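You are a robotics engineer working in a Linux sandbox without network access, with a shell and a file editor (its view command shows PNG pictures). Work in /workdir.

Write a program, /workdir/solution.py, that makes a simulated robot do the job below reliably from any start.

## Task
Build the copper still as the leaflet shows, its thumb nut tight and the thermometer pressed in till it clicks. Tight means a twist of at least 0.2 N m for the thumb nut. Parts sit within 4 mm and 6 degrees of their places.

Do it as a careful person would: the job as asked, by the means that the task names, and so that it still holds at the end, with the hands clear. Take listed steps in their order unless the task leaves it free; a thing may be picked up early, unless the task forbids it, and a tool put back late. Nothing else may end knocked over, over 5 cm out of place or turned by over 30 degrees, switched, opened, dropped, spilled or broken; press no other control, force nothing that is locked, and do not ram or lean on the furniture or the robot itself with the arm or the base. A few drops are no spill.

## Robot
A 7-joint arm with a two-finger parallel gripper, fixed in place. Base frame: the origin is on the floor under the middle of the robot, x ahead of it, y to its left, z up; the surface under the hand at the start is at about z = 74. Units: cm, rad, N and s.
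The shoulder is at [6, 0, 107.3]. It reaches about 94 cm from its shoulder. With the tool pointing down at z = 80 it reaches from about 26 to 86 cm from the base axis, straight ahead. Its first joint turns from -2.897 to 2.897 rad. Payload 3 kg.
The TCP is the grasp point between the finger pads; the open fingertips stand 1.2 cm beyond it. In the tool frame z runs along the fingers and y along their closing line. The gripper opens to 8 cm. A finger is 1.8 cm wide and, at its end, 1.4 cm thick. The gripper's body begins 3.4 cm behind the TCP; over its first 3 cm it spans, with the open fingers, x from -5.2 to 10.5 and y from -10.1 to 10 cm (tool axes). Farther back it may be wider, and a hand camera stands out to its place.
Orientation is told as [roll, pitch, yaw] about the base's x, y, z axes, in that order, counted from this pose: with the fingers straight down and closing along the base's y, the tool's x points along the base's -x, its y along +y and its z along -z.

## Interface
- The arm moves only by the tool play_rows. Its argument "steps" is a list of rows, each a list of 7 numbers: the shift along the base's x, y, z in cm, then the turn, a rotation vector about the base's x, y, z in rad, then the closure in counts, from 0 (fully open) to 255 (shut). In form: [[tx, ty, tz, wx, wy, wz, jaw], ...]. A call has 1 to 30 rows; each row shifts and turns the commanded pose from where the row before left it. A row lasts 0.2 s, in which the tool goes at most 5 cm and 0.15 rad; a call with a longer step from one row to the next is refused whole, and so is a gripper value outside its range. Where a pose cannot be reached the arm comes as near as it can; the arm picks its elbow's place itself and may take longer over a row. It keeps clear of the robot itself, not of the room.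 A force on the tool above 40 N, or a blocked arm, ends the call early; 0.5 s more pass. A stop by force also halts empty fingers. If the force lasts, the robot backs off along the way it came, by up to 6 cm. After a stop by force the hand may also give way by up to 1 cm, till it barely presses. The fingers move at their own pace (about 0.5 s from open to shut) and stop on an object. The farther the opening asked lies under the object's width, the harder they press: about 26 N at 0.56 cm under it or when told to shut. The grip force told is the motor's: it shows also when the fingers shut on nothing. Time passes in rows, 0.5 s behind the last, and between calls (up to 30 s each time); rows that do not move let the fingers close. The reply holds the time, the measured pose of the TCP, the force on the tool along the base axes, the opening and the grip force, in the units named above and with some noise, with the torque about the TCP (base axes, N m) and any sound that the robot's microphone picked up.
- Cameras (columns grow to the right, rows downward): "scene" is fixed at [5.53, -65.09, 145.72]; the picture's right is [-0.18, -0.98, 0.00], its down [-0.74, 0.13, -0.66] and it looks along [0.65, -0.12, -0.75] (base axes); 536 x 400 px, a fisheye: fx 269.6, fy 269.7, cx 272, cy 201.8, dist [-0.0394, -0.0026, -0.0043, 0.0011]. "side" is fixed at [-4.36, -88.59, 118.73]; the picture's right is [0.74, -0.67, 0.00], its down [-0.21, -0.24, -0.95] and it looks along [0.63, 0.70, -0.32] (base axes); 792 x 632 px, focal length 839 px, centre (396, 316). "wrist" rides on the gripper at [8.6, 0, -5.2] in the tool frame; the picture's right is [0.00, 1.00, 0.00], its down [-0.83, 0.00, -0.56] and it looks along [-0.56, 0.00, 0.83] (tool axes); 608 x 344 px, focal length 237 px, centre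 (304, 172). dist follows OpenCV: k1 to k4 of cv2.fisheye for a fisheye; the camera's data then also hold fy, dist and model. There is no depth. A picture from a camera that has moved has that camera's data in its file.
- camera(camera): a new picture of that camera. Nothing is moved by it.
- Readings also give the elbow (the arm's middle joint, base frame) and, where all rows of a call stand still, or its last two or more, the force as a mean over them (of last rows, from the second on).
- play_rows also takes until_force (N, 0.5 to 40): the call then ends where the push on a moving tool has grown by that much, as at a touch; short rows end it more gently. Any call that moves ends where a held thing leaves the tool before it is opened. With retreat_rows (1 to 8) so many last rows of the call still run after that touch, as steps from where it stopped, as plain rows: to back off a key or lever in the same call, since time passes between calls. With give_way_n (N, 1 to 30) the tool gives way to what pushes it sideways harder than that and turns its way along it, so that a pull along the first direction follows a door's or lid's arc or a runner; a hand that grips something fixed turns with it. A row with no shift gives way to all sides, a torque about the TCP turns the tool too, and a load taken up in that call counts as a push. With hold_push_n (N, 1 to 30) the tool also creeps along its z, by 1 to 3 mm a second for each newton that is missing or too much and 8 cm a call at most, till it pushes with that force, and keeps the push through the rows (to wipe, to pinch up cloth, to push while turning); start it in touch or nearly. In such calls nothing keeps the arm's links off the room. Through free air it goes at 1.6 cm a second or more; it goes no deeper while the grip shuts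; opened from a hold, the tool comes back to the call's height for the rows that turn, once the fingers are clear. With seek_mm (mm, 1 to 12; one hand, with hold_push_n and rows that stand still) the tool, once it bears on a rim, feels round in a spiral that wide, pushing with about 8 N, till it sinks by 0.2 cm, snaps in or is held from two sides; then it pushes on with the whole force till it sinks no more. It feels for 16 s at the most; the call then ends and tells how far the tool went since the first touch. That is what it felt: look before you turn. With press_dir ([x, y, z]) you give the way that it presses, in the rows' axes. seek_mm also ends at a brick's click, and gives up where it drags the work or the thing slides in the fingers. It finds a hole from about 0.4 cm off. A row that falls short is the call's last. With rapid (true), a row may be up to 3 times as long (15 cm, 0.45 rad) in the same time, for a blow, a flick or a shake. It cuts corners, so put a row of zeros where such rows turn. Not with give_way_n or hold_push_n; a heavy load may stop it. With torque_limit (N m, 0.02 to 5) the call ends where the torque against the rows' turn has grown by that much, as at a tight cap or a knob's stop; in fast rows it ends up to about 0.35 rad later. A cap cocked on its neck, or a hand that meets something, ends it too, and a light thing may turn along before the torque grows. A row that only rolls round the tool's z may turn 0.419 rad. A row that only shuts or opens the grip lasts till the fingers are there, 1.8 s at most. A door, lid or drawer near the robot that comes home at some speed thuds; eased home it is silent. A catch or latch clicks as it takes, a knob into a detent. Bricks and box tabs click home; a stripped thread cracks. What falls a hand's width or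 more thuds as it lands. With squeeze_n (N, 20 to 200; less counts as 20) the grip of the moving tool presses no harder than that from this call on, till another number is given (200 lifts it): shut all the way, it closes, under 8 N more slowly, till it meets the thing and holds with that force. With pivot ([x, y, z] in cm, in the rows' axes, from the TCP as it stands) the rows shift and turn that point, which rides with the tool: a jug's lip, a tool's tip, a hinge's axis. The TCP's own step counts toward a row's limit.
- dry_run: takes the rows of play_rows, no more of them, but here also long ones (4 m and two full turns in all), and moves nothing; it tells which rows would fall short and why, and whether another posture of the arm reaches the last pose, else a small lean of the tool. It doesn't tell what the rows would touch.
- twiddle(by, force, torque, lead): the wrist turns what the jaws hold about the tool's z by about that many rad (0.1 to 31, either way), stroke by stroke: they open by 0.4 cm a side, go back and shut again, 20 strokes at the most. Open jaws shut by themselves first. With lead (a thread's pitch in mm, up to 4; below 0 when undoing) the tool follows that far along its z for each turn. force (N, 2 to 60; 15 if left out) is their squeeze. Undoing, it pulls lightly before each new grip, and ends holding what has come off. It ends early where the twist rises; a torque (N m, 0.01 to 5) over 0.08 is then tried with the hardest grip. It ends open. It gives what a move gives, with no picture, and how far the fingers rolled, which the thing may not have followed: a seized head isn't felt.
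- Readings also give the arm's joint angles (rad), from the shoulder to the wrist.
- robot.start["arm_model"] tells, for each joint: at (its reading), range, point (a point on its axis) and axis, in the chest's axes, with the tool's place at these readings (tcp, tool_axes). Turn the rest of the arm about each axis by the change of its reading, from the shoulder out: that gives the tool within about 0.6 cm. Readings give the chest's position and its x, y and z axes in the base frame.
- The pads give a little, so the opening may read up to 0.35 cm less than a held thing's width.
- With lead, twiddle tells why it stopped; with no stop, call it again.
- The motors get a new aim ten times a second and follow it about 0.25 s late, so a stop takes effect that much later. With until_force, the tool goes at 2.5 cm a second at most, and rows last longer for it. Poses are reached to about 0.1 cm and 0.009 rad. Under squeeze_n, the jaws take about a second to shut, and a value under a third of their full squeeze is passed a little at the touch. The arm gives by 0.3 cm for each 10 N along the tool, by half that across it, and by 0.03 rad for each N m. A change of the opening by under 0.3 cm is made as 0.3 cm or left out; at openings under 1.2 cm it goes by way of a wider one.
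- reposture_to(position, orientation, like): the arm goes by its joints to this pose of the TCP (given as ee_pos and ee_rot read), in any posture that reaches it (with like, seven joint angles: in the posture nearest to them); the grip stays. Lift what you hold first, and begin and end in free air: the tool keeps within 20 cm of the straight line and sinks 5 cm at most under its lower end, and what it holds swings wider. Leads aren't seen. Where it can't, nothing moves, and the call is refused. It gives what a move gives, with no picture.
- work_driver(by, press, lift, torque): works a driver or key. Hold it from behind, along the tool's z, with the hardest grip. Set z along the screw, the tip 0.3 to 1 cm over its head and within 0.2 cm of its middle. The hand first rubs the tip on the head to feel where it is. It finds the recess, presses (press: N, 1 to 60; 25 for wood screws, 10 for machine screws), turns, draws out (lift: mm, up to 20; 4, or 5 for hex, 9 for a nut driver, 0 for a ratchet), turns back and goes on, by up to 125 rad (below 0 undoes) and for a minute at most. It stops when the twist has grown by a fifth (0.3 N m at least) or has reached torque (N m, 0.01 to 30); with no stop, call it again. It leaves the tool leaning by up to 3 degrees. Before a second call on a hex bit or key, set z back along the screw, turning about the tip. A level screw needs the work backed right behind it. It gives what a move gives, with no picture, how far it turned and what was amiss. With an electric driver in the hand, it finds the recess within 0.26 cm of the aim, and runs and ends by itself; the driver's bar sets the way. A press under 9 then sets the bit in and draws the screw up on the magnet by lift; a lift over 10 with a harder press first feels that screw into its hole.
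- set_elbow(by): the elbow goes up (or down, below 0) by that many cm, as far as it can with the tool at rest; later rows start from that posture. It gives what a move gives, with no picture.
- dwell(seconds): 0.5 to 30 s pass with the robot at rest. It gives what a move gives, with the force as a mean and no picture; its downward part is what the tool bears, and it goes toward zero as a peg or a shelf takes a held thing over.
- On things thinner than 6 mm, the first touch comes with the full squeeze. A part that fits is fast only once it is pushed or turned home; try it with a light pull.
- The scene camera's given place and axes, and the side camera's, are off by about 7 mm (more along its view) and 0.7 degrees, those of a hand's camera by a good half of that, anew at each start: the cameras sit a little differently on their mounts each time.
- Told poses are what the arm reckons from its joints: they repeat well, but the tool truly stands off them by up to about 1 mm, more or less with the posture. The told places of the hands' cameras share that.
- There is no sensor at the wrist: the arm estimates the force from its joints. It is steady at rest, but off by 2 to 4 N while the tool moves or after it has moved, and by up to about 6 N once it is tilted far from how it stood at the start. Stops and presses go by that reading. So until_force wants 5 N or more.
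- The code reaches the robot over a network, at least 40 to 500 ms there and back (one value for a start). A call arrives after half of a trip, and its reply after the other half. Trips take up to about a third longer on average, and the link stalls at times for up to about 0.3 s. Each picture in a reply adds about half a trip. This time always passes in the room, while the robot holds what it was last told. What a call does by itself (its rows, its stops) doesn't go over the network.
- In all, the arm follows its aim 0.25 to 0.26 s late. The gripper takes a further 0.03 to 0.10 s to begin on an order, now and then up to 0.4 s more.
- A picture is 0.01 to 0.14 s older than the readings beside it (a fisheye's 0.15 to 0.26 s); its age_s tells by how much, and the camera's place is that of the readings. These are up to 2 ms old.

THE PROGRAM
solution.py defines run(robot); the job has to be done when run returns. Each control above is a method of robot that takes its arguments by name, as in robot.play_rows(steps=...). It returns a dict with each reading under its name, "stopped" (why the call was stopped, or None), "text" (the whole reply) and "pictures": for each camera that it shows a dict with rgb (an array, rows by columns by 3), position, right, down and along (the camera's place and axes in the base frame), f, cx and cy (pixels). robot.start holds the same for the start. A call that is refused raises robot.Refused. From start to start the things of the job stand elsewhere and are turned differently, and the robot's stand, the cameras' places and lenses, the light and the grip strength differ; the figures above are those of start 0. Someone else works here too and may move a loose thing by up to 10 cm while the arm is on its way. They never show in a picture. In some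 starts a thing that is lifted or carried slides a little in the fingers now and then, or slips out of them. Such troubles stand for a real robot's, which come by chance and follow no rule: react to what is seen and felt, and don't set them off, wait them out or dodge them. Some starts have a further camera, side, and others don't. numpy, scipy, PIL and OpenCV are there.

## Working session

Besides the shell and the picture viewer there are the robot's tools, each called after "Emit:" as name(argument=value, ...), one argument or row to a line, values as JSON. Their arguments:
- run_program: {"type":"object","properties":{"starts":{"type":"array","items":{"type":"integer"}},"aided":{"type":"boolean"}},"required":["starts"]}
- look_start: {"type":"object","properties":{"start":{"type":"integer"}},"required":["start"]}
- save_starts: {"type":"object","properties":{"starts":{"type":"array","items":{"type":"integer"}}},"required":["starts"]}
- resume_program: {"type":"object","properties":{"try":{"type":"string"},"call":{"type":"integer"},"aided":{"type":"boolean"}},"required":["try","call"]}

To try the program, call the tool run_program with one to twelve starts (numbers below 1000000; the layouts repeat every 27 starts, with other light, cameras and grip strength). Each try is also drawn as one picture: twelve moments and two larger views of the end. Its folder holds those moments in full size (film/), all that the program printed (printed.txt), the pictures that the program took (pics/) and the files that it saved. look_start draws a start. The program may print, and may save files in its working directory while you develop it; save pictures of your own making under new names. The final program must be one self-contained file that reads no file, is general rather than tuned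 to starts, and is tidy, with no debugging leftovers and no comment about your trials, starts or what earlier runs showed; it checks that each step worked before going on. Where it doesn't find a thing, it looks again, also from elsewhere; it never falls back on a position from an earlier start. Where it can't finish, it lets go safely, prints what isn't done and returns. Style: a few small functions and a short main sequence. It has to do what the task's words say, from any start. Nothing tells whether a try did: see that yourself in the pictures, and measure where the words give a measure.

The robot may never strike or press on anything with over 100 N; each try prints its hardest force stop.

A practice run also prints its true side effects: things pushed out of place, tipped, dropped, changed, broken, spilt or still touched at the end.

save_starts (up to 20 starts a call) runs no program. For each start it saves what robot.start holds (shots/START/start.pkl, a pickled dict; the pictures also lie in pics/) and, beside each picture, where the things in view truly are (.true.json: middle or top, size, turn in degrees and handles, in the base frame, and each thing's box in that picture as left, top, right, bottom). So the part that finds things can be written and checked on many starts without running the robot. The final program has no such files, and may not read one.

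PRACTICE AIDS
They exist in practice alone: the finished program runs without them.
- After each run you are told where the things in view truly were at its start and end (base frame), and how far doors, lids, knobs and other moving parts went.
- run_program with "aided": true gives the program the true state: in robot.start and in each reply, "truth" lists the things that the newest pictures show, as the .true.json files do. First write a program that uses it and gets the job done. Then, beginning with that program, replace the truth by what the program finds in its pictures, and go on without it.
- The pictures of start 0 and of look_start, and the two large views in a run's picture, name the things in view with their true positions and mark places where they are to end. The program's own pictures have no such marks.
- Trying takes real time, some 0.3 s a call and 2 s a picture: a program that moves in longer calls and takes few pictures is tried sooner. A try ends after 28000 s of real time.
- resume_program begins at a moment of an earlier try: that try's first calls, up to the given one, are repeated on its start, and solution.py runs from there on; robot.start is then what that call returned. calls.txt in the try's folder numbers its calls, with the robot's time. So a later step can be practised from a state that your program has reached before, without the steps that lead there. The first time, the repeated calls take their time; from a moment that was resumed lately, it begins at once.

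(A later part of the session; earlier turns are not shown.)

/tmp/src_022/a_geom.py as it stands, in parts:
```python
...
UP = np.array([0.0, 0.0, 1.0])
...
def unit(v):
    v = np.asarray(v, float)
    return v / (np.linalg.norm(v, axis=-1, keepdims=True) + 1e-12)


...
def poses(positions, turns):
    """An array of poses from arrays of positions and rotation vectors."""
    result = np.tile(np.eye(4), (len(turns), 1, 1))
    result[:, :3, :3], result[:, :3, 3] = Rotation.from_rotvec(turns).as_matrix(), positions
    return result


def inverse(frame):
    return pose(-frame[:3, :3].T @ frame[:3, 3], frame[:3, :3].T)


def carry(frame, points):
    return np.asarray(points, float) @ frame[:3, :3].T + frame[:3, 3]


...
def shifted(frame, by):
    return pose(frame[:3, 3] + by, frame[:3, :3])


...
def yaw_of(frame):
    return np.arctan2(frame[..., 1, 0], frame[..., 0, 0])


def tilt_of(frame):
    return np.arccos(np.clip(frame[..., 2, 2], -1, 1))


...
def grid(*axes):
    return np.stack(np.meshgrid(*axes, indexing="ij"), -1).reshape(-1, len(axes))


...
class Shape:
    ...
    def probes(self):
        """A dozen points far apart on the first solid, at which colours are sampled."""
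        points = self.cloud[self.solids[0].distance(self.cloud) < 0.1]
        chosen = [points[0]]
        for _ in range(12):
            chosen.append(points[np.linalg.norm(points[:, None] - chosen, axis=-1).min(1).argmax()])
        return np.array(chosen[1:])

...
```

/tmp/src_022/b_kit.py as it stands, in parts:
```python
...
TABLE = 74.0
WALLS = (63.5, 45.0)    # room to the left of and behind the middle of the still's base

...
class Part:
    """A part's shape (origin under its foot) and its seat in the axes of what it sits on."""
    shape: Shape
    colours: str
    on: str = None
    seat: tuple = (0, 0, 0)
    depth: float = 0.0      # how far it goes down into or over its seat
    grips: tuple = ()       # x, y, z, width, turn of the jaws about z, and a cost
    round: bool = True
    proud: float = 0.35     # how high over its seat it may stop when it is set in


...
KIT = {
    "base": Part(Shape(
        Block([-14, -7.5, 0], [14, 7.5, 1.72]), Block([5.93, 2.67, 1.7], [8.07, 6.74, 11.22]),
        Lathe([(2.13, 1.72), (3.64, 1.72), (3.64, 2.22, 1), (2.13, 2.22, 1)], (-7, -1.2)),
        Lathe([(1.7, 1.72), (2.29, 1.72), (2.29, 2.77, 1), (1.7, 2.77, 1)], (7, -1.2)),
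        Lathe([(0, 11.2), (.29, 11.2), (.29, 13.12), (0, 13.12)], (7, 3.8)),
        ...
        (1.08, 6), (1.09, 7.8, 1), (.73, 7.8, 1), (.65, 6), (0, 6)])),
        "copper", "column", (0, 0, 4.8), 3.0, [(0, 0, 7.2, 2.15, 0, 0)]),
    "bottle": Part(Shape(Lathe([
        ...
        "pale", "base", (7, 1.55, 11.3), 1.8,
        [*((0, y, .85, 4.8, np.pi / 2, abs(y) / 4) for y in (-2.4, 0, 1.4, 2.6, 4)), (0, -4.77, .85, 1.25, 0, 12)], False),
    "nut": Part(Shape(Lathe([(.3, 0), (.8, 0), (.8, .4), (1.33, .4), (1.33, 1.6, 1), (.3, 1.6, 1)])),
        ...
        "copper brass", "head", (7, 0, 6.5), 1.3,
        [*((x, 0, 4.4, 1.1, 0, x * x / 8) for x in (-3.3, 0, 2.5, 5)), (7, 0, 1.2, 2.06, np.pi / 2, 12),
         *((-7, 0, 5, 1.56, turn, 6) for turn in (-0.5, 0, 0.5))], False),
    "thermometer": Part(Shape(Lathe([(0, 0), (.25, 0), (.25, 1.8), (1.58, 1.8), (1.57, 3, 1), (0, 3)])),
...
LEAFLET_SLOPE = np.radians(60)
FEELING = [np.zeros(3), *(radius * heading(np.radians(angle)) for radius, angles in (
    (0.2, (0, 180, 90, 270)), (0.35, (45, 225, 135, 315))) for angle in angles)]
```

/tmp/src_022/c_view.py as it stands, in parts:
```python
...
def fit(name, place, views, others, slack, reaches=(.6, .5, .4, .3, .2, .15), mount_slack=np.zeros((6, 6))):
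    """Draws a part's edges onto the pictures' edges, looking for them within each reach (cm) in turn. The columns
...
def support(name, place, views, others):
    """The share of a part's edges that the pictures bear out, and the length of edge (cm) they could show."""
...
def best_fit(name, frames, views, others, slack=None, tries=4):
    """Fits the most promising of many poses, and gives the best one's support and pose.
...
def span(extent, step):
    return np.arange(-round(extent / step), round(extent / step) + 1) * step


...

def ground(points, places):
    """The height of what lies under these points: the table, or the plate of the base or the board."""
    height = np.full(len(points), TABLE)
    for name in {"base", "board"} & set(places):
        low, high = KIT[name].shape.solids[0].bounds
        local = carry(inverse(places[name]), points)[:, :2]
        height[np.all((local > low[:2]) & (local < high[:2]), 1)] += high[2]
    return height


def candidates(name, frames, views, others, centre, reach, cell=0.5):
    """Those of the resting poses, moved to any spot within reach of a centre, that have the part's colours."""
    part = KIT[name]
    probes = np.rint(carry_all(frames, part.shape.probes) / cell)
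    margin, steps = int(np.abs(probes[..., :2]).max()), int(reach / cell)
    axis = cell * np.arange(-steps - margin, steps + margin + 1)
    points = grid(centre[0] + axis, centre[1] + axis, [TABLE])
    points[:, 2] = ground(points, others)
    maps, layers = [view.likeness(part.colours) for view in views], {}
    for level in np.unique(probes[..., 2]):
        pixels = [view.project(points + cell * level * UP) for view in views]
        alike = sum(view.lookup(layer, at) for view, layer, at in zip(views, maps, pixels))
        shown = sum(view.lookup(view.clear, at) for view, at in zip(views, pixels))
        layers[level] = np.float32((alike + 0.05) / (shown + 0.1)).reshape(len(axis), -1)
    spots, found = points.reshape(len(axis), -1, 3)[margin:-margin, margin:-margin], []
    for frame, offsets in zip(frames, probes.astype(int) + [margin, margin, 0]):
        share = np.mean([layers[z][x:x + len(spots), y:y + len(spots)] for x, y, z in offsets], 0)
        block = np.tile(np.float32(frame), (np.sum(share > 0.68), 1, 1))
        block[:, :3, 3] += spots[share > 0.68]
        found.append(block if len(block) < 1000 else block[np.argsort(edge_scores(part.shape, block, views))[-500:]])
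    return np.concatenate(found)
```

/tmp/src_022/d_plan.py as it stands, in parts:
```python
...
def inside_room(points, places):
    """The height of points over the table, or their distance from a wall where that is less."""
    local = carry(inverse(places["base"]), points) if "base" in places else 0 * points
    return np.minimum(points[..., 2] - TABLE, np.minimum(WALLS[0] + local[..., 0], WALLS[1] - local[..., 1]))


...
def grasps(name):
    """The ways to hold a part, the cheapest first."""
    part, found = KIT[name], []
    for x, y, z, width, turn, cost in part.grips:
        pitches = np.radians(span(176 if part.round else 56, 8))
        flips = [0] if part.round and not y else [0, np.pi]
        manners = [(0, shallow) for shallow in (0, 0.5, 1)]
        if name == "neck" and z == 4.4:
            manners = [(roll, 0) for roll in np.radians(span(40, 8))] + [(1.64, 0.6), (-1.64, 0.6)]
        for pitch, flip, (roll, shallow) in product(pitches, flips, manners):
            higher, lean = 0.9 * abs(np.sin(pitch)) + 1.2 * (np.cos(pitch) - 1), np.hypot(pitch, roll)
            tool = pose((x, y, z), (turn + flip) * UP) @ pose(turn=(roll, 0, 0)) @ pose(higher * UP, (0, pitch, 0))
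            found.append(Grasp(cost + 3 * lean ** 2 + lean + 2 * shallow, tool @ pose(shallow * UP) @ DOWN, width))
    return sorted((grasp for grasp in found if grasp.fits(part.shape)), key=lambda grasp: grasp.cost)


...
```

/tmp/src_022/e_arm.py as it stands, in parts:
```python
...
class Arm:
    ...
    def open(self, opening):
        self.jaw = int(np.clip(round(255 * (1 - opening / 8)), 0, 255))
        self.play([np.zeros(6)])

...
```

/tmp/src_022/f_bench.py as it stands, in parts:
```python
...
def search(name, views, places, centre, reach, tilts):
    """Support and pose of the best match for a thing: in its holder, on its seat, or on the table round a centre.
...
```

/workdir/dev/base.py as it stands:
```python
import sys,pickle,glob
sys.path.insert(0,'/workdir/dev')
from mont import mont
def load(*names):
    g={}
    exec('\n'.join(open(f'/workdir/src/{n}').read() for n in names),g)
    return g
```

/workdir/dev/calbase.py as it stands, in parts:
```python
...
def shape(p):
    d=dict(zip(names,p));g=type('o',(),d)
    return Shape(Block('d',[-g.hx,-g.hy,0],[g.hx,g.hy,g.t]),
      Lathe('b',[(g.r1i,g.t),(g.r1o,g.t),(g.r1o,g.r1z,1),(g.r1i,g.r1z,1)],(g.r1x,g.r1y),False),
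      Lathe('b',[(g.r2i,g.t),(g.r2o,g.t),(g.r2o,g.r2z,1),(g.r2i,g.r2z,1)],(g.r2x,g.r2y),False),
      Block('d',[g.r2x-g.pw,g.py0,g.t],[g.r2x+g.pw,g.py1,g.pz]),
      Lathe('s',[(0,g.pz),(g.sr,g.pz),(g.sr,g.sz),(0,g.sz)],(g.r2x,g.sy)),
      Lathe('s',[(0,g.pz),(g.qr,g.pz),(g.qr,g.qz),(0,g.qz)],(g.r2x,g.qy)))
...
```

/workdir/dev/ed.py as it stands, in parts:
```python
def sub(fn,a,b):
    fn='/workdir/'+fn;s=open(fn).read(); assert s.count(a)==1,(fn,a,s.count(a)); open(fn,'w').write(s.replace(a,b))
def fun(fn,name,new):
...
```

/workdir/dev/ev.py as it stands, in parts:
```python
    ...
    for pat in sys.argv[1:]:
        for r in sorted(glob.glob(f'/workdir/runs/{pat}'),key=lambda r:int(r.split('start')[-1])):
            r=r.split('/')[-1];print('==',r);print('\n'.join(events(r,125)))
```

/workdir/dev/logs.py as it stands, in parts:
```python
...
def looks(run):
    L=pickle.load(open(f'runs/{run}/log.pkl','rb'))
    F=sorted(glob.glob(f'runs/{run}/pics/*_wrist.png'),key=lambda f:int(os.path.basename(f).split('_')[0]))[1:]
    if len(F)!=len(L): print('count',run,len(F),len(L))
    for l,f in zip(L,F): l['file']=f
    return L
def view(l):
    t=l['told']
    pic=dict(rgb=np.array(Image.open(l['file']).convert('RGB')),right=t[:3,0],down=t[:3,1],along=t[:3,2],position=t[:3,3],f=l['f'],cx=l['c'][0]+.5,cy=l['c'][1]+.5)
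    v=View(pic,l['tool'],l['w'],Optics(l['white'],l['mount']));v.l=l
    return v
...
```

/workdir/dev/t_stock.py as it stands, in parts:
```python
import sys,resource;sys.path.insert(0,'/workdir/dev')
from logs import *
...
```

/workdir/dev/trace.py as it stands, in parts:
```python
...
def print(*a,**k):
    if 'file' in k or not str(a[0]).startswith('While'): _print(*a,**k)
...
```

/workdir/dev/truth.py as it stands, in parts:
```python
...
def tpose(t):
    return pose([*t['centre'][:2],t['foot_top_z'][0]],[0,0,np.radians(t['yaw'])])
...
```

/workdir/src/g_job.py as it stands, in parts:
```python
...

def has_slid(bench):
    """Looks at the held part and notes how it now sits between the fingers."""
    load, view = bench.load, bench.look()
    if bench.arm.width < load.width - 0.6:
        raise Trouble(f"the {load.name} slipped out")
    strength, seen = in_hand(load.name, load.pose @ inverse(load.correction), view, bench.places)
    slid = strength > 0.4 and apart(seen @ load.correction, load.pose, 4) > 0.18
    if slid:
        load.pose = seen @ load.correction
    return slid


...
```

```bash
cd /workdir && cat > dev/t_twist.py <<'E'
from logs import *
def hyps(name, load, view, others):
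    place, hinge, tcp = view.tool @ load, view.tool[:3, 1], view.tool[:3, 3]
    down = unit(hinge * hinge[2] - UP)
    basis=np.c_[np.cross(hinge, down), hinge, down]
    axes = block_diag(basis,basis)
    still = fit(name, place, [view], others, axes * [.02, .02, .02, 0, 0, 0], (.2, .15))
    found = [(support(name, still, [view], others)[0], still)]
    for drops,turns, slack in ((np.arange(0, 1.6, 0.1),([0],[0],[0]), [.02, .02, .1, 0, 0, 0]), (np.arange(0, 1.6, 0.1),([0],span(0.9, 0.04),[0]), [.05, .02, .1, 0, .02, 0]),
                               ([0,.4],[span(.24,.04)]*3,[.05,.05,.1,.02,.02,.02])):
        changes = grid(drops, *turns)
        frames = poses(tcp + changes[:, :1] * down, changes[:, 1:] @ basis.T) @ shifted(place, -tcp)
        found.append(best_fit(name, frames, [view], others, axes * slack))
    return found
for run in sys.argv[2:]:
    last=None;cnt=0
    for l in looks(run):
        if l['by'][0]!='has_slid' or not l['load']: continue
        n,P=l['load']
        if sys.argv[1]!='all' and n!=sys.argv[1]: continue
        cnt=cnt+1 if last is not None and np.allclose(last,P) else 0
        last=P
        if cnt>1: continue
        v=view(l);t=l['truth'].get(n)
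        if t is None: continue
        F=hyps(n,P,v,l['places'])
        def d(F):
            if F is None: return '-'
            return '%s t%.0f y%.0f'%(carry(F,KIT[n].shape.middle)-t['centre'],np.degrees(tilt_of(F)),np.degrees(yaw_of(F)))
        s=[f[0] for f in F]
        if sys.argv[1]!='all' or s[3]>s[0]+.06: print(run,l['call'],n,np.array(s),'| still',d(F[0][1]),'| twist',d(F[3][1]),'| true t%s y%s'%(t['tilt'],t['yaw']),flush=True)
E
export OMP_NUM_THREADS=1 OPENBLAS_NUM_THREADS=1; cd dev; (cd ..; python dev/t_twist.py all 022_start{1,2,3,4,5,10} > /tmp/o1.txt) & (cd ..; python dev/t_twist.py all 022_start{11,17,18,21,22,23} >/tmp/o2.txt); wait; cat /tmp/o1.txt /tmp/o2.txt
```

```text
022_start1 87 burner [0.62 0.78 0.7  0.68] | still [-0.04  0.06  0.16] t0 y-15 | twist [-0.02  0.06  0.17] t7 y-22 | true t0 y-18.0
022_start1 129 stove [0.58 0.59 0.64 0.75] | still [-0.04  0.05  0.06] t0 y-0 | twist [-0.03  0.12  0.07] t1 y-0 | true t1 y-66.0
022_start1 211 seal [0.72 0.78 0.65 0.81] | still [-0.06 -0.02 -0.02] t0 y0 | twist [-0.1   0.02 -0.04] t2 y0 | true t0 y60.0
022_start1 464 bracket [0.8  0.85 0.86 0.88] | still [0.05 0.08 0.08] t0 y-90 | twist [0.05 0.06 0.05] t0 y-89 | true t0 y-89.0
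022_start1 474 bracket [0.82 0.85 0.85 0.89] | still [0.04 0.11 0.09] t0 y-90 | twist [0.04 0.12 0.06] t0 y-89 | true t0 y-89.0
022_start1 728 bracket [0.86 0.86 0.86 0.92] | still [-0.07  0.1   0.05] t0 y-90 | twist [-0.06  0.09  0.05] t2 y-90 | true t1 y-90.0
022_start1 950 neck [0.68 0.65 0.72 0.79] | still [0.05 0.05 0.02] t0 y-88 | twist [-0.19 -0.01  0.17] t3 y-91 | true t1 y-90.0
022_start1 993 thermometer [0.6  0.66 0.65 0.79] | still [ 0.01 -0.    0.04] t0 y45 | twist [-0.    0.1   0.07] t3 y48 | true t0 y-15.0
022_start2 496 nut [0.65 0.8  0.67 0.74] | still [ 0.01 -0.03 -0.06] t0 y-30 | twist [ 0.13 -0.05 -0.02] t5 y-39 | true t0 y40.0
022_start3 68 burner [0.72 0.75 0.73 0.82] | still [ 0.18 -0.02  0.23] t0 y-15 | twist [ 0.16 -0.06  0.22] t4 y-29 | true t0 y80.0
022_start3 109 stove [0.73 0.73 0.68 0.82] | still [ 0.1   0.01 -0.05] t0 y165 | twist [ 0.13 -0.06 -0.05] t1 y165 | true t0 y-104.0
022_start3 222 seal [0.77 0.83 0.59 0.85] | still [ 0.02 -0.05  0.06] t0 y-0 | twist [ 0.1  -0.07  0.05] t0 y2 | true t0 y28.0
022_start3 306 basket [0.78 0.76 0.84 0.86] | still [ 0.02 -0.    0.02] t0 y-0 | twist [ 0.12 -0.03 -0.01] t2 y-2 | true t0 y72.0
022_start3 348 head [0.77 0.83 0.77 0.85] | still [-0.   -0.08  0.03] t0 y0 | twist [ 0.   -0.11  0.09] t0 y7 | true t0 y63.0
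022_start3 433 bracket [0.69 0.76 0.78 0.81] | still [-0.18 -0.03  0.03] t0 y-90 | twist [-0.14 -0.04  0.06] t1 y-90 | true t0 y-90.0
022_start3 443 bracket [0.54 0.73 0.79 0.6 ] | still [-0.16 -0.07  0.01] t0 y-90 | twist [-0.12 -0.3   0.21] t2 y-92 | true t0 y-90.0
022_start3 493 nut [0.75 0.82 0.86 0.81] | still [ 0.08 -0.08 -0.03] t0 y-30 | twist [ 0.04 -0.16 -0.  ] t5 y-37 | true t1 y132.0
022_start4 107 stove [0.62 0.69 0.75 0.86] | still [ 0.06 -0.05 -0.06] t0 y30 | twist [ 0.1  -0.03  0.07] t2 y30 | true t1 y-45.0
022_start4 149 pot [0.79 0.9  0.9  0.89] | still [ 0.13 -0.02  0.06] t0 y15 | twist [0.07 0.01 0.02] t0 y29 | true t0 y-179.0
022_start4 190 seal [0.64 0.66 0.67 0.73] | still [ 0.04 -0.13  0.01] t0 y-15 | twist [ 0.3  -0.14 -0.11] t5 y-11 | true t0 y156.0
022_start4 231 column [0.79 0.87 0.91 0.93] | still [ 0.08  0.1  -0.03] t0 y15 | twist [0.09 0.07 0.05] t2 y20 | true t1 y-127.0
022_start4 356 bottle [0.78 0.81 0.84 0.87] | still [ 0.05 -0.1  -0.01] t0 y-135 | twist [-0.06 -0.19 -0.04] t3 y-142 | true t1 y168.0
022_start4 441 nut [0.75 0.75 0.79 0.84] | still [ 0.09 -0.05 -0.01] t0 y-30 | twist [0.02 0.01 0.02] t5 y-23 | true t0 y138.0
022_start4 536 jacket [0.74 0.88 0.91 0.9 ] | still [ 0.07 -0.03  0.05] t0 y-30 | twist [ 0.06 -0.01  0.13] t1 y-37 | true t1 y-70.0
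022_start5 189 seal [0.44 0.75 0.81 0.89] | still [-0.01  0.1   0.15] t0 y165 | twist [-0.12 -0.   -0.03] t4 y167 | true t4 y-29.0
022_start5 444 bottle [0.81 0.81 0.81 0.9 ] | still [-0.   -0.01  0.08] t0 y-135 | twist [-0.03  0.01  0.08] t0 y-144 | true t0 y44.0
022_start5 488 thermometer [0.39 0.56 0.64 0.48] | still [0.27 0.13 0.22] t53 y30 | twist [ 0.25  0.4  -0.31] t47 y40 | true t53 y-29.0
022_start5 530 bracket [0.69 0.69 0.78 0.81] | still [-0.21  0.09  0.05] t0 y-90 | twist [-0.13  0.09 -0.04] t3 y-91 | true t0 y-90.0
022_start5 717 neck [0.8  0.82 0.87 0.86] | still [-0.12 -0.02 -0.04] t0 y-90 | twist [-0.09 -0.02  0.  ] t1 y-90 | true t2 y-90.0
022_start5 886 thermometer [0.47 0.8  0.69 0.61] | still [-0.17  0.05  0.2 ] t0 y-15 | twist [-0.05  0.02  0.16] t5 y-15 | true t1 y-59.0
022_start10 109 stove [0.53 0.73 0.72 0.77] | still [-0.03 -0.04 -0.09] t0 y15 | twist [-0.   -0.01  0.  ] t1 y17 | true t1 y-26.0
022_start10 228 column [0.76 0.91 0.86 0.91] | still [-0.06 -0.06 -0.02] t0 y0 | twist [-0.06 -0.01  0.06] t1 y-2 | true t0 y-177.0
022_start10 356 bottle [0.66 0.68 0.71 0.78] | still [ 0.01 -0.1  -0.03] t0 y-135 | twist [-0.11 -0.18 -0.02] t1 y-135 | true t1 y-29.0
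022_start10 540 jacket [0.78 0.86 0.78 0.87] | still [-0.06 -0.1  -0.02] t0 y-45 | twist [-0.04 -0.07  0.06] t1 y-59 | true t1 y-125.0
022_start11 66 burner [0.64 0.65 0.68 0.74] | still [-0.01 -0.14  0.24] t0 y-105 | twist [ 0.03 -0.12  0.21] t4 y-105 | true t0 y84.0
022_start11 108 stove [0.73 0.73 0.84 0.87] | still [ 0.05 -0.1  -0.03] t0 y75 | twist [0.09 0.   0.01] t0 y77 | true t0 y106.0
022_start11 224 column [0.75 0.85 0.87 0.93] | still [ 0.09 -0.14  0.01] t0 y-90 | twist [ 0.13 -0.12  0.09] t0 y-88 | true t0 y-19.0
022_start11 352 bottle [0.73 0.79 0.75 0.8 ] | still [ 0.03 -0.08 -0.02] t0 y135 | twist [-0.05  0.05 -0.  ] t2 y133 | true t1 y-155.0
022_start11 535 jacket [0.75 0.78 0.8  0.89] | still [ 0.1  -0.04 -0.01] t0 y-120 | twist [ 0.12 -0.05  0.05] t1 y-134 | true t1 y-13.0
022_start11 633 neck [0.67 0.69 0.72 0.77] | still [ 0.04 -0.   -0.08] t0 y-180 | twist [ 0.31  0.25 -0.44] t12 y-180 | true t1 y-180.0
022_start11 675 neck [0.75 0.72 0.71 0.85] | still [0.02 0.16 0.08] t0 y-179 | twist [0.03 0.01 0.14] t4 y-180 | true t6 y-180.0
022_start17 110 stove [0.73 0.85 0.85 0.87] | still [ 0.08  0.06 -0.06] t0 y15 | twist [0.06 0.08 0.  ] t0 y15 | true t0 y114.0
022_start17 189 seal [0.79 0.86 0.86 0.89] | still [ 0.05  0.18 -0.05] t0 y165 | twist [ 0.05  0.14 -0.07] t0 y165 | true t1 y-91.0
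022_start17 230 column [0.73 0.91 0.91 0.91] | still [ 0.09  0.06 -0.02] t0 y0 | twist [0.07 0.07 0.08] t1 y2 | true t1 y-98.0
022_start17 321 basket [0.63 0.63 0.61 0.86] | still [ 0.14  0.01 -0.06] t1 y-0 | twist [ 0.03  0.11 -0.  ] t3 y-0 | true t6 y-64.0
022_start17 363 head [0.72 0.73 0.8  0.8 ] | still [0.12 0.   0.08] t0 y0 | twist [-0.01  0.03  0.12] t2 y5 | true t0 y-9.0
022_start17 496 bracket [0.68 0.75 0.7  0.87] | still [-0.11  0.14  0.01] t0 y-90 | twist [-0.06  0.08  0.13] t2 y-90 | true t0 y-90.0
022_start17 578 nut [0.66 0.76 0.72 0.79] | still [ 0.03 -0.01 -0.02] t0 y-30 | twist [0.07 0.04 0.  ] t2 y-37 | true t1 y34.0
022_start17 861 thermometer [0.41 0.75 0.73 0.67] | still [-0.09  0.01  0.27] t0 y-15 | twist [-0.01  0.05  0.19] t3 y-27 | true t1 y-42.0
022_start18 65 burner [0.66 0.77 0.59 0.74] | still [0.22 0.15 0.22] t0 y15 | twist [0.26 0.19 0.27] t2 y19 | true t0 y-56.0
022_start18 106 stove [0.57 0.64 0.76 0.82] | still [ 0.05  0.08 -0.1 ] t0 y15 | twist [ 0.16  0.14 -0.04] t1 y17 | true t1 y2.0
022_start18 230 column [0.87 0.88 0.91 0.94] | still [0.27 0.1  0.09] t0 y15 | twist [0.23 0.13 0.14] t1 y29 | true t0 y-178.0
022_start18 314 head [0.59 0.86 0.82 0.86] | still [0.03 0.11 0.05] t0 y15 | twist [0.04 0.13 0.16] t0 y24 | true t0 y-142.0
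022_start18 356 bottle [0.7  0.64 0.69 0.78] | still [ 0.13 -0.02 -0.01] t0 y-45 | twist [ 0.35 -0.26 -0.  ] t5 y-54 | true t0 y-63.0
022_start18 397 bracket [0.43 0.73 0.74 0.77] | still [-0.08  0.18  0.17] t0 y-90 | twist [-0.08 -0.01  0.17] t1 y-91 | true t1 y-90.0
022_start21 72 burner [0.58 0.55 0.61 0.74] | still [-0.02  0.04  0.25] t0 y-90 | twist [0.03 0.07 0.26] t5 y-81 | true t1 y156.0
022_start21 113 stove [0.55 0.74 0.59 0.74] | still [-0.07  0.02 -0.1 ] t0 y120 | twist [ 0.12 -0.02 -0.16] t3 y118 | true t1 y73.0
022_start21 195 seal [0.47 0.51 0.53 0.58] | still [-0.16 -0.12  0.02] t0 y-45 | twist [ 0.16 -0.29 -0.16] t6 y-39 | true t0 y-92.0
022_start21 235 column [0.81 0.87 0.91 0.93] | still [ 0.09 -0.02 -0.07] t0 y-45 | twist [ 0.13  0.04 -0.01] t1 y-41 | true t0 y-27.0
022_start21 316 head [0.68 0.68 0.66 0.8 ] | still [ 0.08 -0.07 -0.06] t0 y-45 | twist [ 0.15  0.03 -0.04] t1 y-52 | true t0 y-161.0
022_start21 400 bracket [0.83 0.85 0.85 0.89] | still [ 0.    0.05 -0.  ] t0 y-135 | twist [ 0.06  0.05 -0.12] t2 y-135 | true t0 y-135.0
022_start21 620 neck [0.78 0.76 0.8  0.9 ] | still [ 0.08  0.07 -0.06] t0 y-134 | twist [0.1  0.05 0.01] t1 y-134 | true t1 y-134.0
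022_start21 662 thermometer [0.6  0.68 0.68 0.75] | still [-0.05  0.02 -0.01] t0 y0 | twist [0.02 0.04 0.05] t1 y2 | true t0 y-61.0
022_start22 84 burner [0.77 0.84 0.82 0.84] | still [-0.03 -0.04  0.23] t0 y-15 | twist [-0.03 -0.04  0.24] t4 y-29 | true t0 y-87.0
022_start22 126 stove [0.73 0.67 0.75 0.88] | still [-0.02 -0.04 -0.09] t0 y45 | twist [-0.03 -0.02 -0.02] t1 y45 | true t1 y-91.0
022_start22 208 seal [0.47 0.83 0.82 0.87] | still [ 0.08 -0.13  0.07] t0 y-0 | twist [-0.01 -0.08 -0.  ] t2 y-2 | true t1 y-5.0
022_start22 655 neck [0.6  0.58 0.57 0.89] | still [ 0.19 -0.14 -0.01] t0 y-90 | twist [ 0.18 -0.04  0.31] t12 y-85 | true t4 y-86.0
022_start22 665 neck [0.5  0.54 0.52 0.9 ] | still [ 0.23 -0.13 -0.1 ] t0 y-90 | twist [0.32 0.02 0.03] t15 y-85 | true t4 y-86.0
022_start22 747 neck [0.56 0.58 0.61 0.67] | still [-0.3   0.12 -0.16] t0 y-90 | twist [-0.02  0.25 -0.48] t10 y-90 | true t11 y-90.0
022_start22 946 neck [0.54 0.65 0.56 0.63] | still [-0.1  -0.04  0.07] t0 y-90 | twist [ 1.33 -0.03 -0.76] t12 y-100 | true t2 y-90.0
022_start22 1021 neck [0.45 0.68 0.64 0.64] | still [ 0.06 -0.06 -0.06] t0 y-89 | twist [ 0.09 -0.06 -0.15] t5 y-89 | true t7 y-90.0
022_start23 134 burner [0.64 0.67 0.72 0.76] | still [-0.06 -0.05  0.36] t0 y60 | twist [-0.1  -0.05  0.34] t3 y51 | true t3 y49.0
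022_start23 175 stove [0.48 0.6  0.6  0.75] | still [-0.02 -0.07 -0.01] t0 y-0 | twist [-0.1   0.02 -0.03] t0 y-0 | true t0 y62.0
022_start23 217 pot [0.62 0.81 0.6  0.69] | still [-0.13  0.01 -0.02] t0 y15 | twist [-0.24  0.    0.08] t2 y22 | true t1 y48.0
022_start23 260 seal [0.57 0.65 0.66 0.69] | still [-0.05 -0.14 -0.02] t0 y-0 | twist [ 0.1  -0.17 -0.28] t3 y4 | true t1 y-175.0
022_start23 301 column [0.62 0.67 0.67 0.91] | still [0.08 0.02 0.06] t1 y15 | twist [0.03 0.07 0.07] t1 y17 | true t1 y68.0
022_start23 438 head [0.7  0.72 0.72 0.83] | still [-0.09 -0.01 -0.03] t0 y15 | twist [-0.11  0.1   0.02] t1 y4 | true t0 y56.0
022_start23 480 bottle [0.76 0.78 0.78 0.85] | still [-0.14 -0.02  0.05] t1 y45 | twist [-0.15  0.01  0.08] t1 y31 | true t1 y132.0
022_start23 608 nut [0.72 0.75 0.75 0.78] | still [-0.   -0.03  0.01] t0 y-30 | twist [-0.1   0.11  0.07] t8 y-16 | true t0 y-17.0
022_start23 709 jacket [0.73 0.86 0.87 0.92] | still [-0.13  0.07  0.08] t0 y-30 | twist [0.01 0.03 0.02] t1 y-25 | true t1 y104.0
022_start23 796 neck [0.48 0.47 0.71 0.77] | still [-0.02 -0.39  0.25] t0 y-89 | twist [-0.68  0.03 -0.12] t9 y-98 | true t6 y-89.0
022_start23 885 neck [0.44 0.77 0.74 0.76] | still [-0.01 -0.09  0.45] t0 y-88 | twist [-0.24 -0.23  0.05] t8 y-88 | true t3 y-88.0
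022_start23 895 neck [0.46 0.82 0.8  0.74] | still [-0.07 -0.03  0.39] t0 y-88 | twist [-0.12 -0.03 -0.01] t0 y-88 | true t0 y-88.0
022_start23 1022 neck [0.72 0.78 0.77 0.85] | still [-0.12 -0.1   0.11] t0 y-89 | twist [-0.17 -0.38 -0.25] t10 y-89 | true t2 y-89.0
```

```bash
cd /workdir && cat > /tmp/a.py <<'E'
import glob,re
for f in sorted(glob.glob('runs/0*/trace.txt')):
    L=open(f).read().splitlines();g=None
    for i,l in enumerate(L):
        if ' grasp ' in l: g=l
        if 'held thing left' in l and '[ play' in l:
            n=g.split()[4]
            nxt=[x for x in L[i:i+40] if ' search '+n in x or ' about '+n in x]
            m=re.findall(r'\[([^\[\]]*)\]',g)
            print(f.split('/')[1],n,'from',m[1][:20],'|',re.search(r'row \d+',l).group(),re.findall(r'\[([^\[\]]*)\]',l)[-1],'->',nxt and nxt[0][22:130])
E
python /tmp/a.py | cut -c1-230
```

```text
017_start13 burner from  0.74 53.93 76.23  2 | row 27 46.45, 35.22, 79.25 ->  burner 0.54 [46.18 39.77 76.91] 135
017_start13 head from  0.67 76.28 81.21  0 | row 3 66.02, 47.11, 84.12 ->  head 0.85 [65.93 47.26 74.01] 0
022_start1 bracket from -0.59 78.45 77.35  0 | row 3 71.71, -41.52, 84.76 ->  bracket 0.62 [ 68.06 -43.29  76.  ] 0 err [-0.04  0.01 -0.3 ] tilt 0/3 yaw -102/-101.0
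022_start17 coil from -0.58 45.75 86.3  -1 | row 3 44.14, -25.28, 89.29 ->  coil 0.85 [ 42.91 -25.19  74.  ] 0 err [ 0.01  0.01 -0.05] tilt 0/0
022_start23 bracket from -0.52 73.65 77.05  0 | row 3 70.04, -36.33, 80.09 ->  bracket 0.93 [ 67.36 -36.46  76.  ] 0 err [-0.14  0.04  0.  ] tilt 0/0 yaw -87/-86.0
022_start23 neck from   0.1   48.3  101.92 | row 20 39.17, 27.24, 85.75 ->  neck 0.86 [40.8  24.21 74.  ] 0 err [-0.1  -0.09  0.  ] tilt 0/0 yaw -94/-94.0
022_start3 jacket from -0.7  50.4  85.4  -0 | row 3 44.57, -32.34, 88.4 ->  jacket 0.89 [ 44.53 -32.36  74.  ] 0 err [ 0.03 -0.06  0.  ] tilt 0/0
022_start5 basket from  0.28 65.58 80.   -0 | row 13 64.95, 1.32, 97.21 ->  basket 0.82 [63.78 -1.88 75.72] 0 err [-0.02  0.02 -0.08] tilt 0/0
```

```bash
cd /workdir && cat > /tmp/e.py <<'E'
import sys;sys.path.insert(0,'/workdir/dev')
from ed import *
K='src/b_kit.py'
sub(K,'WALLS = (63.5, 45.0)    # room to the left of and behind the middle of the still\'s base',
 'TABLE_TOP = np.array([[-63.5, -33.5], [55.5, 45.0]])    # corners in the base\'s axes, with walls left and behind')
sub(K,'[(0, 0, 7.2, 2.15, 0, 0)]','[(0, 0, 7.6, 2.15, 0, 0)]')
sub(K,'''        [*((0, y, .85, 4.8, np.pi / 2, abs(y) / 4) for y in (-2.4, 0, 1.4, 2.6, 4)), (0, -4.77, .85, 1.25, 0, 12)], False),''',
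'''        [*((0, y, .85, 4.8, np.pi / 2, abs(y) / 4) for y in (-2.4, 0, 1.4, 2.6, 4)), (0, -4.92, .85, .96, 0, 12)],
        round=False),''')
sub(K,'''[*((x, 0, 4.4, 1.1, 0, x * x / 8) for x in (-3.3, 0, 2.5, 5)), (7, 0, 1.2, 2.06, np.pi / 2, 12),
         *((-7, 0, 5, 1.56, turn, 6) for turn in (-0.5, 0, 0.5))], False),''',
'''[*((x, 0, 4.4, 1.1, 0, x * x / 8) for x in (-3.5, -2.3, 0, 2.7, 5)), (7, 0, 1.2, 2.06, np.pi / 2, 12),
         *((-7, 0, 5, 1.56, turn, 6) for turn in (-0.5, 0, 0.5))], round=False),''')
s=open('/workdir/'+K).read();open('/workdir/'+K,'w').write(s[:s.index('FEELING =')])
sub(K,"# how high over its seat it may stop when it is set in","# how high over its seat it may stop and still be in")
D='src/d_plan.py'
sub(D,'if name == "neck" and z == 4.4:','if name == "neck" and abs(x) < 3:')
sub(D,'''    return np.minimum(points[..., 2] - TABLE, np.minimum(WALLS[0] + local[..., 0], WALLS[1] - local[..., 1]))''',
'''    walls = np.minimum(local[..., 0] - TABLE_TOP[0, 0], TABLE_TOP[1, 1] - local[..., 1])
    return np.minimum(points[..., 2] - TABLE, walls)''')
V='src/c_view.py'
sub(V,'''def ground(points, places):
    """The height of what lies under these points: the table, or the plate of the base or the board."""
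    height = np.full(len(points), TABLE)
    for name in {"base", "board"} & set(places):
        low, high = KIT[name].shape.solids[0].bounds
        local = carry(inverse(places[name]), points)[:, :2]
        height[np.all((local > low[:2]) & (local < high[:2]), 1)] += high[2]
    return height
''','''def within(points, place, corners):
    """Whether points lie over a rectangle, given by two corners in the axes of a place."""
    local = carry(inverse(place), points)[..., :2]
    return np.all((local > corners[0, :2]) & (local < corners[1, :2]), -1)


def ground(points, places):
    """The height of what lies under these points: the table, or the plate of the base or the board."""
    plates = {name: KIT[name].shape.solids[0].bounds for name in ("base", "board") if name in places}
    return TABLE + sum(within(points, places[name], plate) * plate[1, 2] for name, plate in plates.items())
''')
sub(V,'''    for frame, offsets in zip(frames, probes.astype(int) + [margin, margin, 0]):
        share = np.mean([layers[z][x:x + len(spots), y:y + len(spots)] for x, y, z in offsets], 0)
''','''    on_table = within(spots, others["base"], TABLE_TOP) if "base" in others else True
    for frame, offsets in zip(frames, probes.astype(int) + [margin, margin, 0]):
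        share = on_table * np.mean([layers[z][x:x + len(spots), y:y + len(spots)] for x, y, z in offsets], 0)
''')
E
python /tmp/e.py; grep -n "WALLS\|FEELING" -r src dev | head; grep -n "" dev/t_lying.py | head -60
```

```text
src/g_job.py:80:    for offset in FEELING if goal.depth else FEELING[:1]:
1:from t_plan import *
2:rs=np.random.RandomState(int(sys.argv[1]))
3:cases=[a.split(':') for a in sys.argv[2:]]
4:for n,tilt in cases:
5:  out=[];t=time.time()
6:  for s in rs.choice([0,1,2,3,4,5,6,7,8,9,10,11,13,14,15,17,18,19,20,21,22,25,26],6,replace=False):
7:    P=layout(s);area=Delaunay([p[:2,3] for p in P.values()])
8:    for m in STEPS[:STEPS.index(n)]: P[m]=seat_of(m,P)
9:    while 1:
10:        F=pose(carry(P['base'],[rs.uniform(-30,30),rs.uniform(-18,22),0]),rs.uniform(0,6.3)*UP)@resting(n,[np.radians(float(tilt))])[0]
11:        c=carry(F,KIT[n].shape.cloud)
12:        if all(KIT[o].shape.distance(carry(inverse(G),c)).min()>0.3 for o,G in without(P,n).items()): break
13:    P[n]=F;o=f'L{s}:'
14:    for k in range(5):
15:        m,g=next_move(n,P,area)
16:        if m is None: o+=f' STUCK{carry(inverse(P["base"]),P[n][:3,3])[:2].round()}';break
17:        c,G,a=plan(m,g,P);b=g.frames[burden(g.frames@G.tool,G.opening,without(P,m),g.costs).argmin()]
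18:        if g.costs.max()==0: o+=' '+desc(c,G);break
19:        tl=np.degrees(tilt_of(b));o+=f' {m[:3]}@{tl:.0f}'
20:        if KIT[m].round and m not in SET_DOWN:
21:            b=pose([*carry(b,KIT[m].shape.middle)[:2],74],(np.arctan2(b[1,2],b[0,2])+np.pi/2)*UP)@resting(m,[0 if tl<30 else np.pi/2])[0]
22:        P[m]=b
23:    else: o+=' LOOP'
24:    out.append(o)
25:  print(n,tilt,' | '.join(out),round(time.time()-t),flush=True)
```

```bash
cd /workdir && cat > dev/endstate.py <<'E'
from logs import *
IDEAL={'burner':(-7,-1.2,77.5),'stove':(-7,-1.2,78.3),'pot':(-7,-1.2,83.9),'seal':(-7,-1.2,87.6),'column':(-7,-1.2,90.1),'basket':(-7,-1.2,91.8),'head':(-7,-1.2,95.8),'bottle':(7,-1.2,79.7),'bracket':(7,1.55,85.7),'nut':(7,3.8,86.9),'jacket':(7,-1.2,89.8),'coil':(7,-1.2,93.2),'neck':(0,-1.2,101.1),'thermometer':(-7,-1.2,104.1)}
for pat in sys.argv[1:]:
  for r in sorted(glob.glob(f'/workdir/runs/{pat}'),key=lambda r:int(r.split('start')[-1])):
    L=pickle.load(open(r+'/log.pkl','rb'));T={};B0=None
    for l in L:
        T.update(l['truth'])
        if B0 is None and 'base' in T: B0=T['base']
    B=tpose(T['base']);o=[]
    for n,(x,y,z) in IDEAL.items():
        c=carry(inverse(B),T[n]['centre']);o.append('%s %.1f,%.1f,%.1f/%d'%(n[:3],c[0]-x,c[1]-y,T[n]['centre'][2]-z,T[n]['tilt']))
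    print(r.split('_')[-1][5:],np.array(T['base']['centre'][:2])-B0['centre'][:2],' '.join(o).replace('-0.0','0').replace('0.0','0').replace('0.','.'))
E
python dev/endstate.py '022_*'
```

```text
1 [0. 0.] bur 0,-.1,0/0 sto -.1,0,0/0 pot -.2,-.1,0/0 sea -.3,0,0/0 col -.3,-.1,0/0 bas -.4,-.2,0/0 hea -.3,-.1,0/0 bot 0,-.1,0/0 bra 0,.2,0/0 nut 0,0,0/0 jac -.1,.1,0/0 coi -.2,.1,0/0 nec -.3,0,0/0 the -.3,-.1,0/0
2 [0. 0.] bur .1,0,0/0 sto 0,.1,0/0 pot 0,.1,0/0 sea 0,.1,0/0 col -.1,0,0/0 bas 0,.1,0/0 hea 0,0,0/0 bot 0,0,0/0 bra 0,.1,0/0 nut 0,0,0/0 jac .1,.1,0/0 coi .1,.1,0/0 nec .1,.1,0/0 the .1,0,0/0
3 [0.1 0. ] bur 0,-.1,0/0 sto .1,-.1,0/0 pot .1,0,0/0 sea .2,-.1,0/0 col .3,-.1,0/0 bas .3,0,0/0 hea .2,-.1,0/0 bot .1,0,0/0 bra .1,-.1,0/0 nut 0,0,0/0 jac 0,-.1,0/0 coi .1,-.1,0/0 nec .2,-.1,0/0 the .2,-.1,0/0
4 [0. 0.] bur 0,0,0/0 sto 0,.1,0/0 pot -.1,.1,0/0 sea -.2,.2,0/0 col -.2,.2,0/0 bas -.1,.2,0/0 hea -.2,.2,0/0 bot -.1,0,0/0 bra -.1,.2,0/0 nut 0,0,0/0 jac -.1,.1,0/0 coi -.1,.1,0/0 nec -.2,.1,0/0 the -.2,.2,0/0
5 [0. 0.] bur -.1,0,0/0 sto .1,0,0/0 pot .1,-.1,0/0 sea .2,-.1,0/0 col .1,-.2,0/0 bas .1,-.2,0/0 hea .1,-.1,0/0 bot 0,0,0/0 bra 0,.1,0/0 nut 0,.1,0/0 jac .1,0,0/0 coi 0,.1,0/0 nec .1,0,0/0 the .1,0,0/1
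10 [0. 0.] bur .1,0,0/0 sto 0,.1,0/0 pot .1,.1,0/0 sea 0,.2,0/0 col 0,.1,0/0 bas 0,.2,0/0 hea 0,.2,0/0 bot 0,.1,0/0 bra 0,.1,0/0 nut 0,0,0/0 jac -.1,.1,0/0 coi -.1,.2,0/0 nec 0,.2,0/0 the 0,.3,0/0
11 [0. 0.] bur -.1,-.1,0/0 sto -.1,-.1,0/0 pot -.1,-.1,0/0 sea -.1,.1,0/0 col -.2,0,0/0 bas -.3,0,0/0 hea -.2,.1,0/0 bot 0,-.1,0/0 bra -.1,.1,0/0 nut 0,0,0/0 jac 0,.1,0/0 coi -.1,.1,0/0 nec -.2,.1,0/0 the -.2,.1,0/0
17 [0.1 0. ] bur 0,-.1,0/0 sto -.1,-.1,0/0 pot -.1,-.2,0/0 sea -.1,-.3,0/0 col -.2,-.3,0/0 bas -.2,-.3,0/0 hea -.1,-.3,0/0 bot -.1,-.1,0/0 bra 0,-.1,0/0 nut 0,0,0/0 jac 0,-.2,0/0 coi 0,-.2,0/0 nec 0,-.2,0/0 the 0,-.2,0/1
18 [0. 0.] bur 0,0,0/0 sto 0,.2,0/0 pot 0,.2,0/0 sea 0,.2,0/0 col 0,.2,0/0 bas 0,.3,0/0 hea 0,.3,0/0 bot .1,1.4,.3/24 bra -.1,.4,-.2/50 nut 20,-2.9,-12.1/0 jac 7.9,-12.6,-9.9/0 coi 18.6,-15.8,-12.6/0 nec 24.6,5.5,-24.4/0 the 31.2,1.7,-28.5/92
21 [0. 0.] bur -.1,0,0/0 sto -.1,0,0/0 pot -.2,.1,0/0 sea -.4,.1,0/0 col -.3,0,0/0 bas -.4,0,0/0 hea -.3,0,0/0 bot 0,.1,0/0 bra -.1,0,0/0 nut -.1,0,0/0 jac -.1,-.1,0/0 coi -.1,0,0/0 nec -.2,0,0/0 the -.3,0,0/1
22 [0. 0.] bur .1,.1,0/0 sto 0,0,0/0 pot 0,0,0/0 sea -.1,-.1,0/0 col 0,-.1,0/0 bas 0,-.1,0/0 hea 0,-.2,0/0 bot 0,0,0/0 bra 0,.1,0/0 nut 0,0,0/0 jac 0,.1,0/0 coi 0,.1,0/0 nec -.1,0,0/0 the -.1,-.2,0/0
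23 [0. 0.] bur 0,0,0/0 sto -.2,0,0/0 pot -.3,-.1,0/0 sea -.3,-.1,0/0 col -.3,0,0/0 bas -.3,-.1,0/0 hea -.3,-.1,0/0 bot .1,0,0/0 bra 0,.2,0/0 nut 0,0,0/0 jac -.1,.2,0/0 coi -.1,.2,0/0 nec -.2,0,0/0 the -.2,-.1,0/0
```

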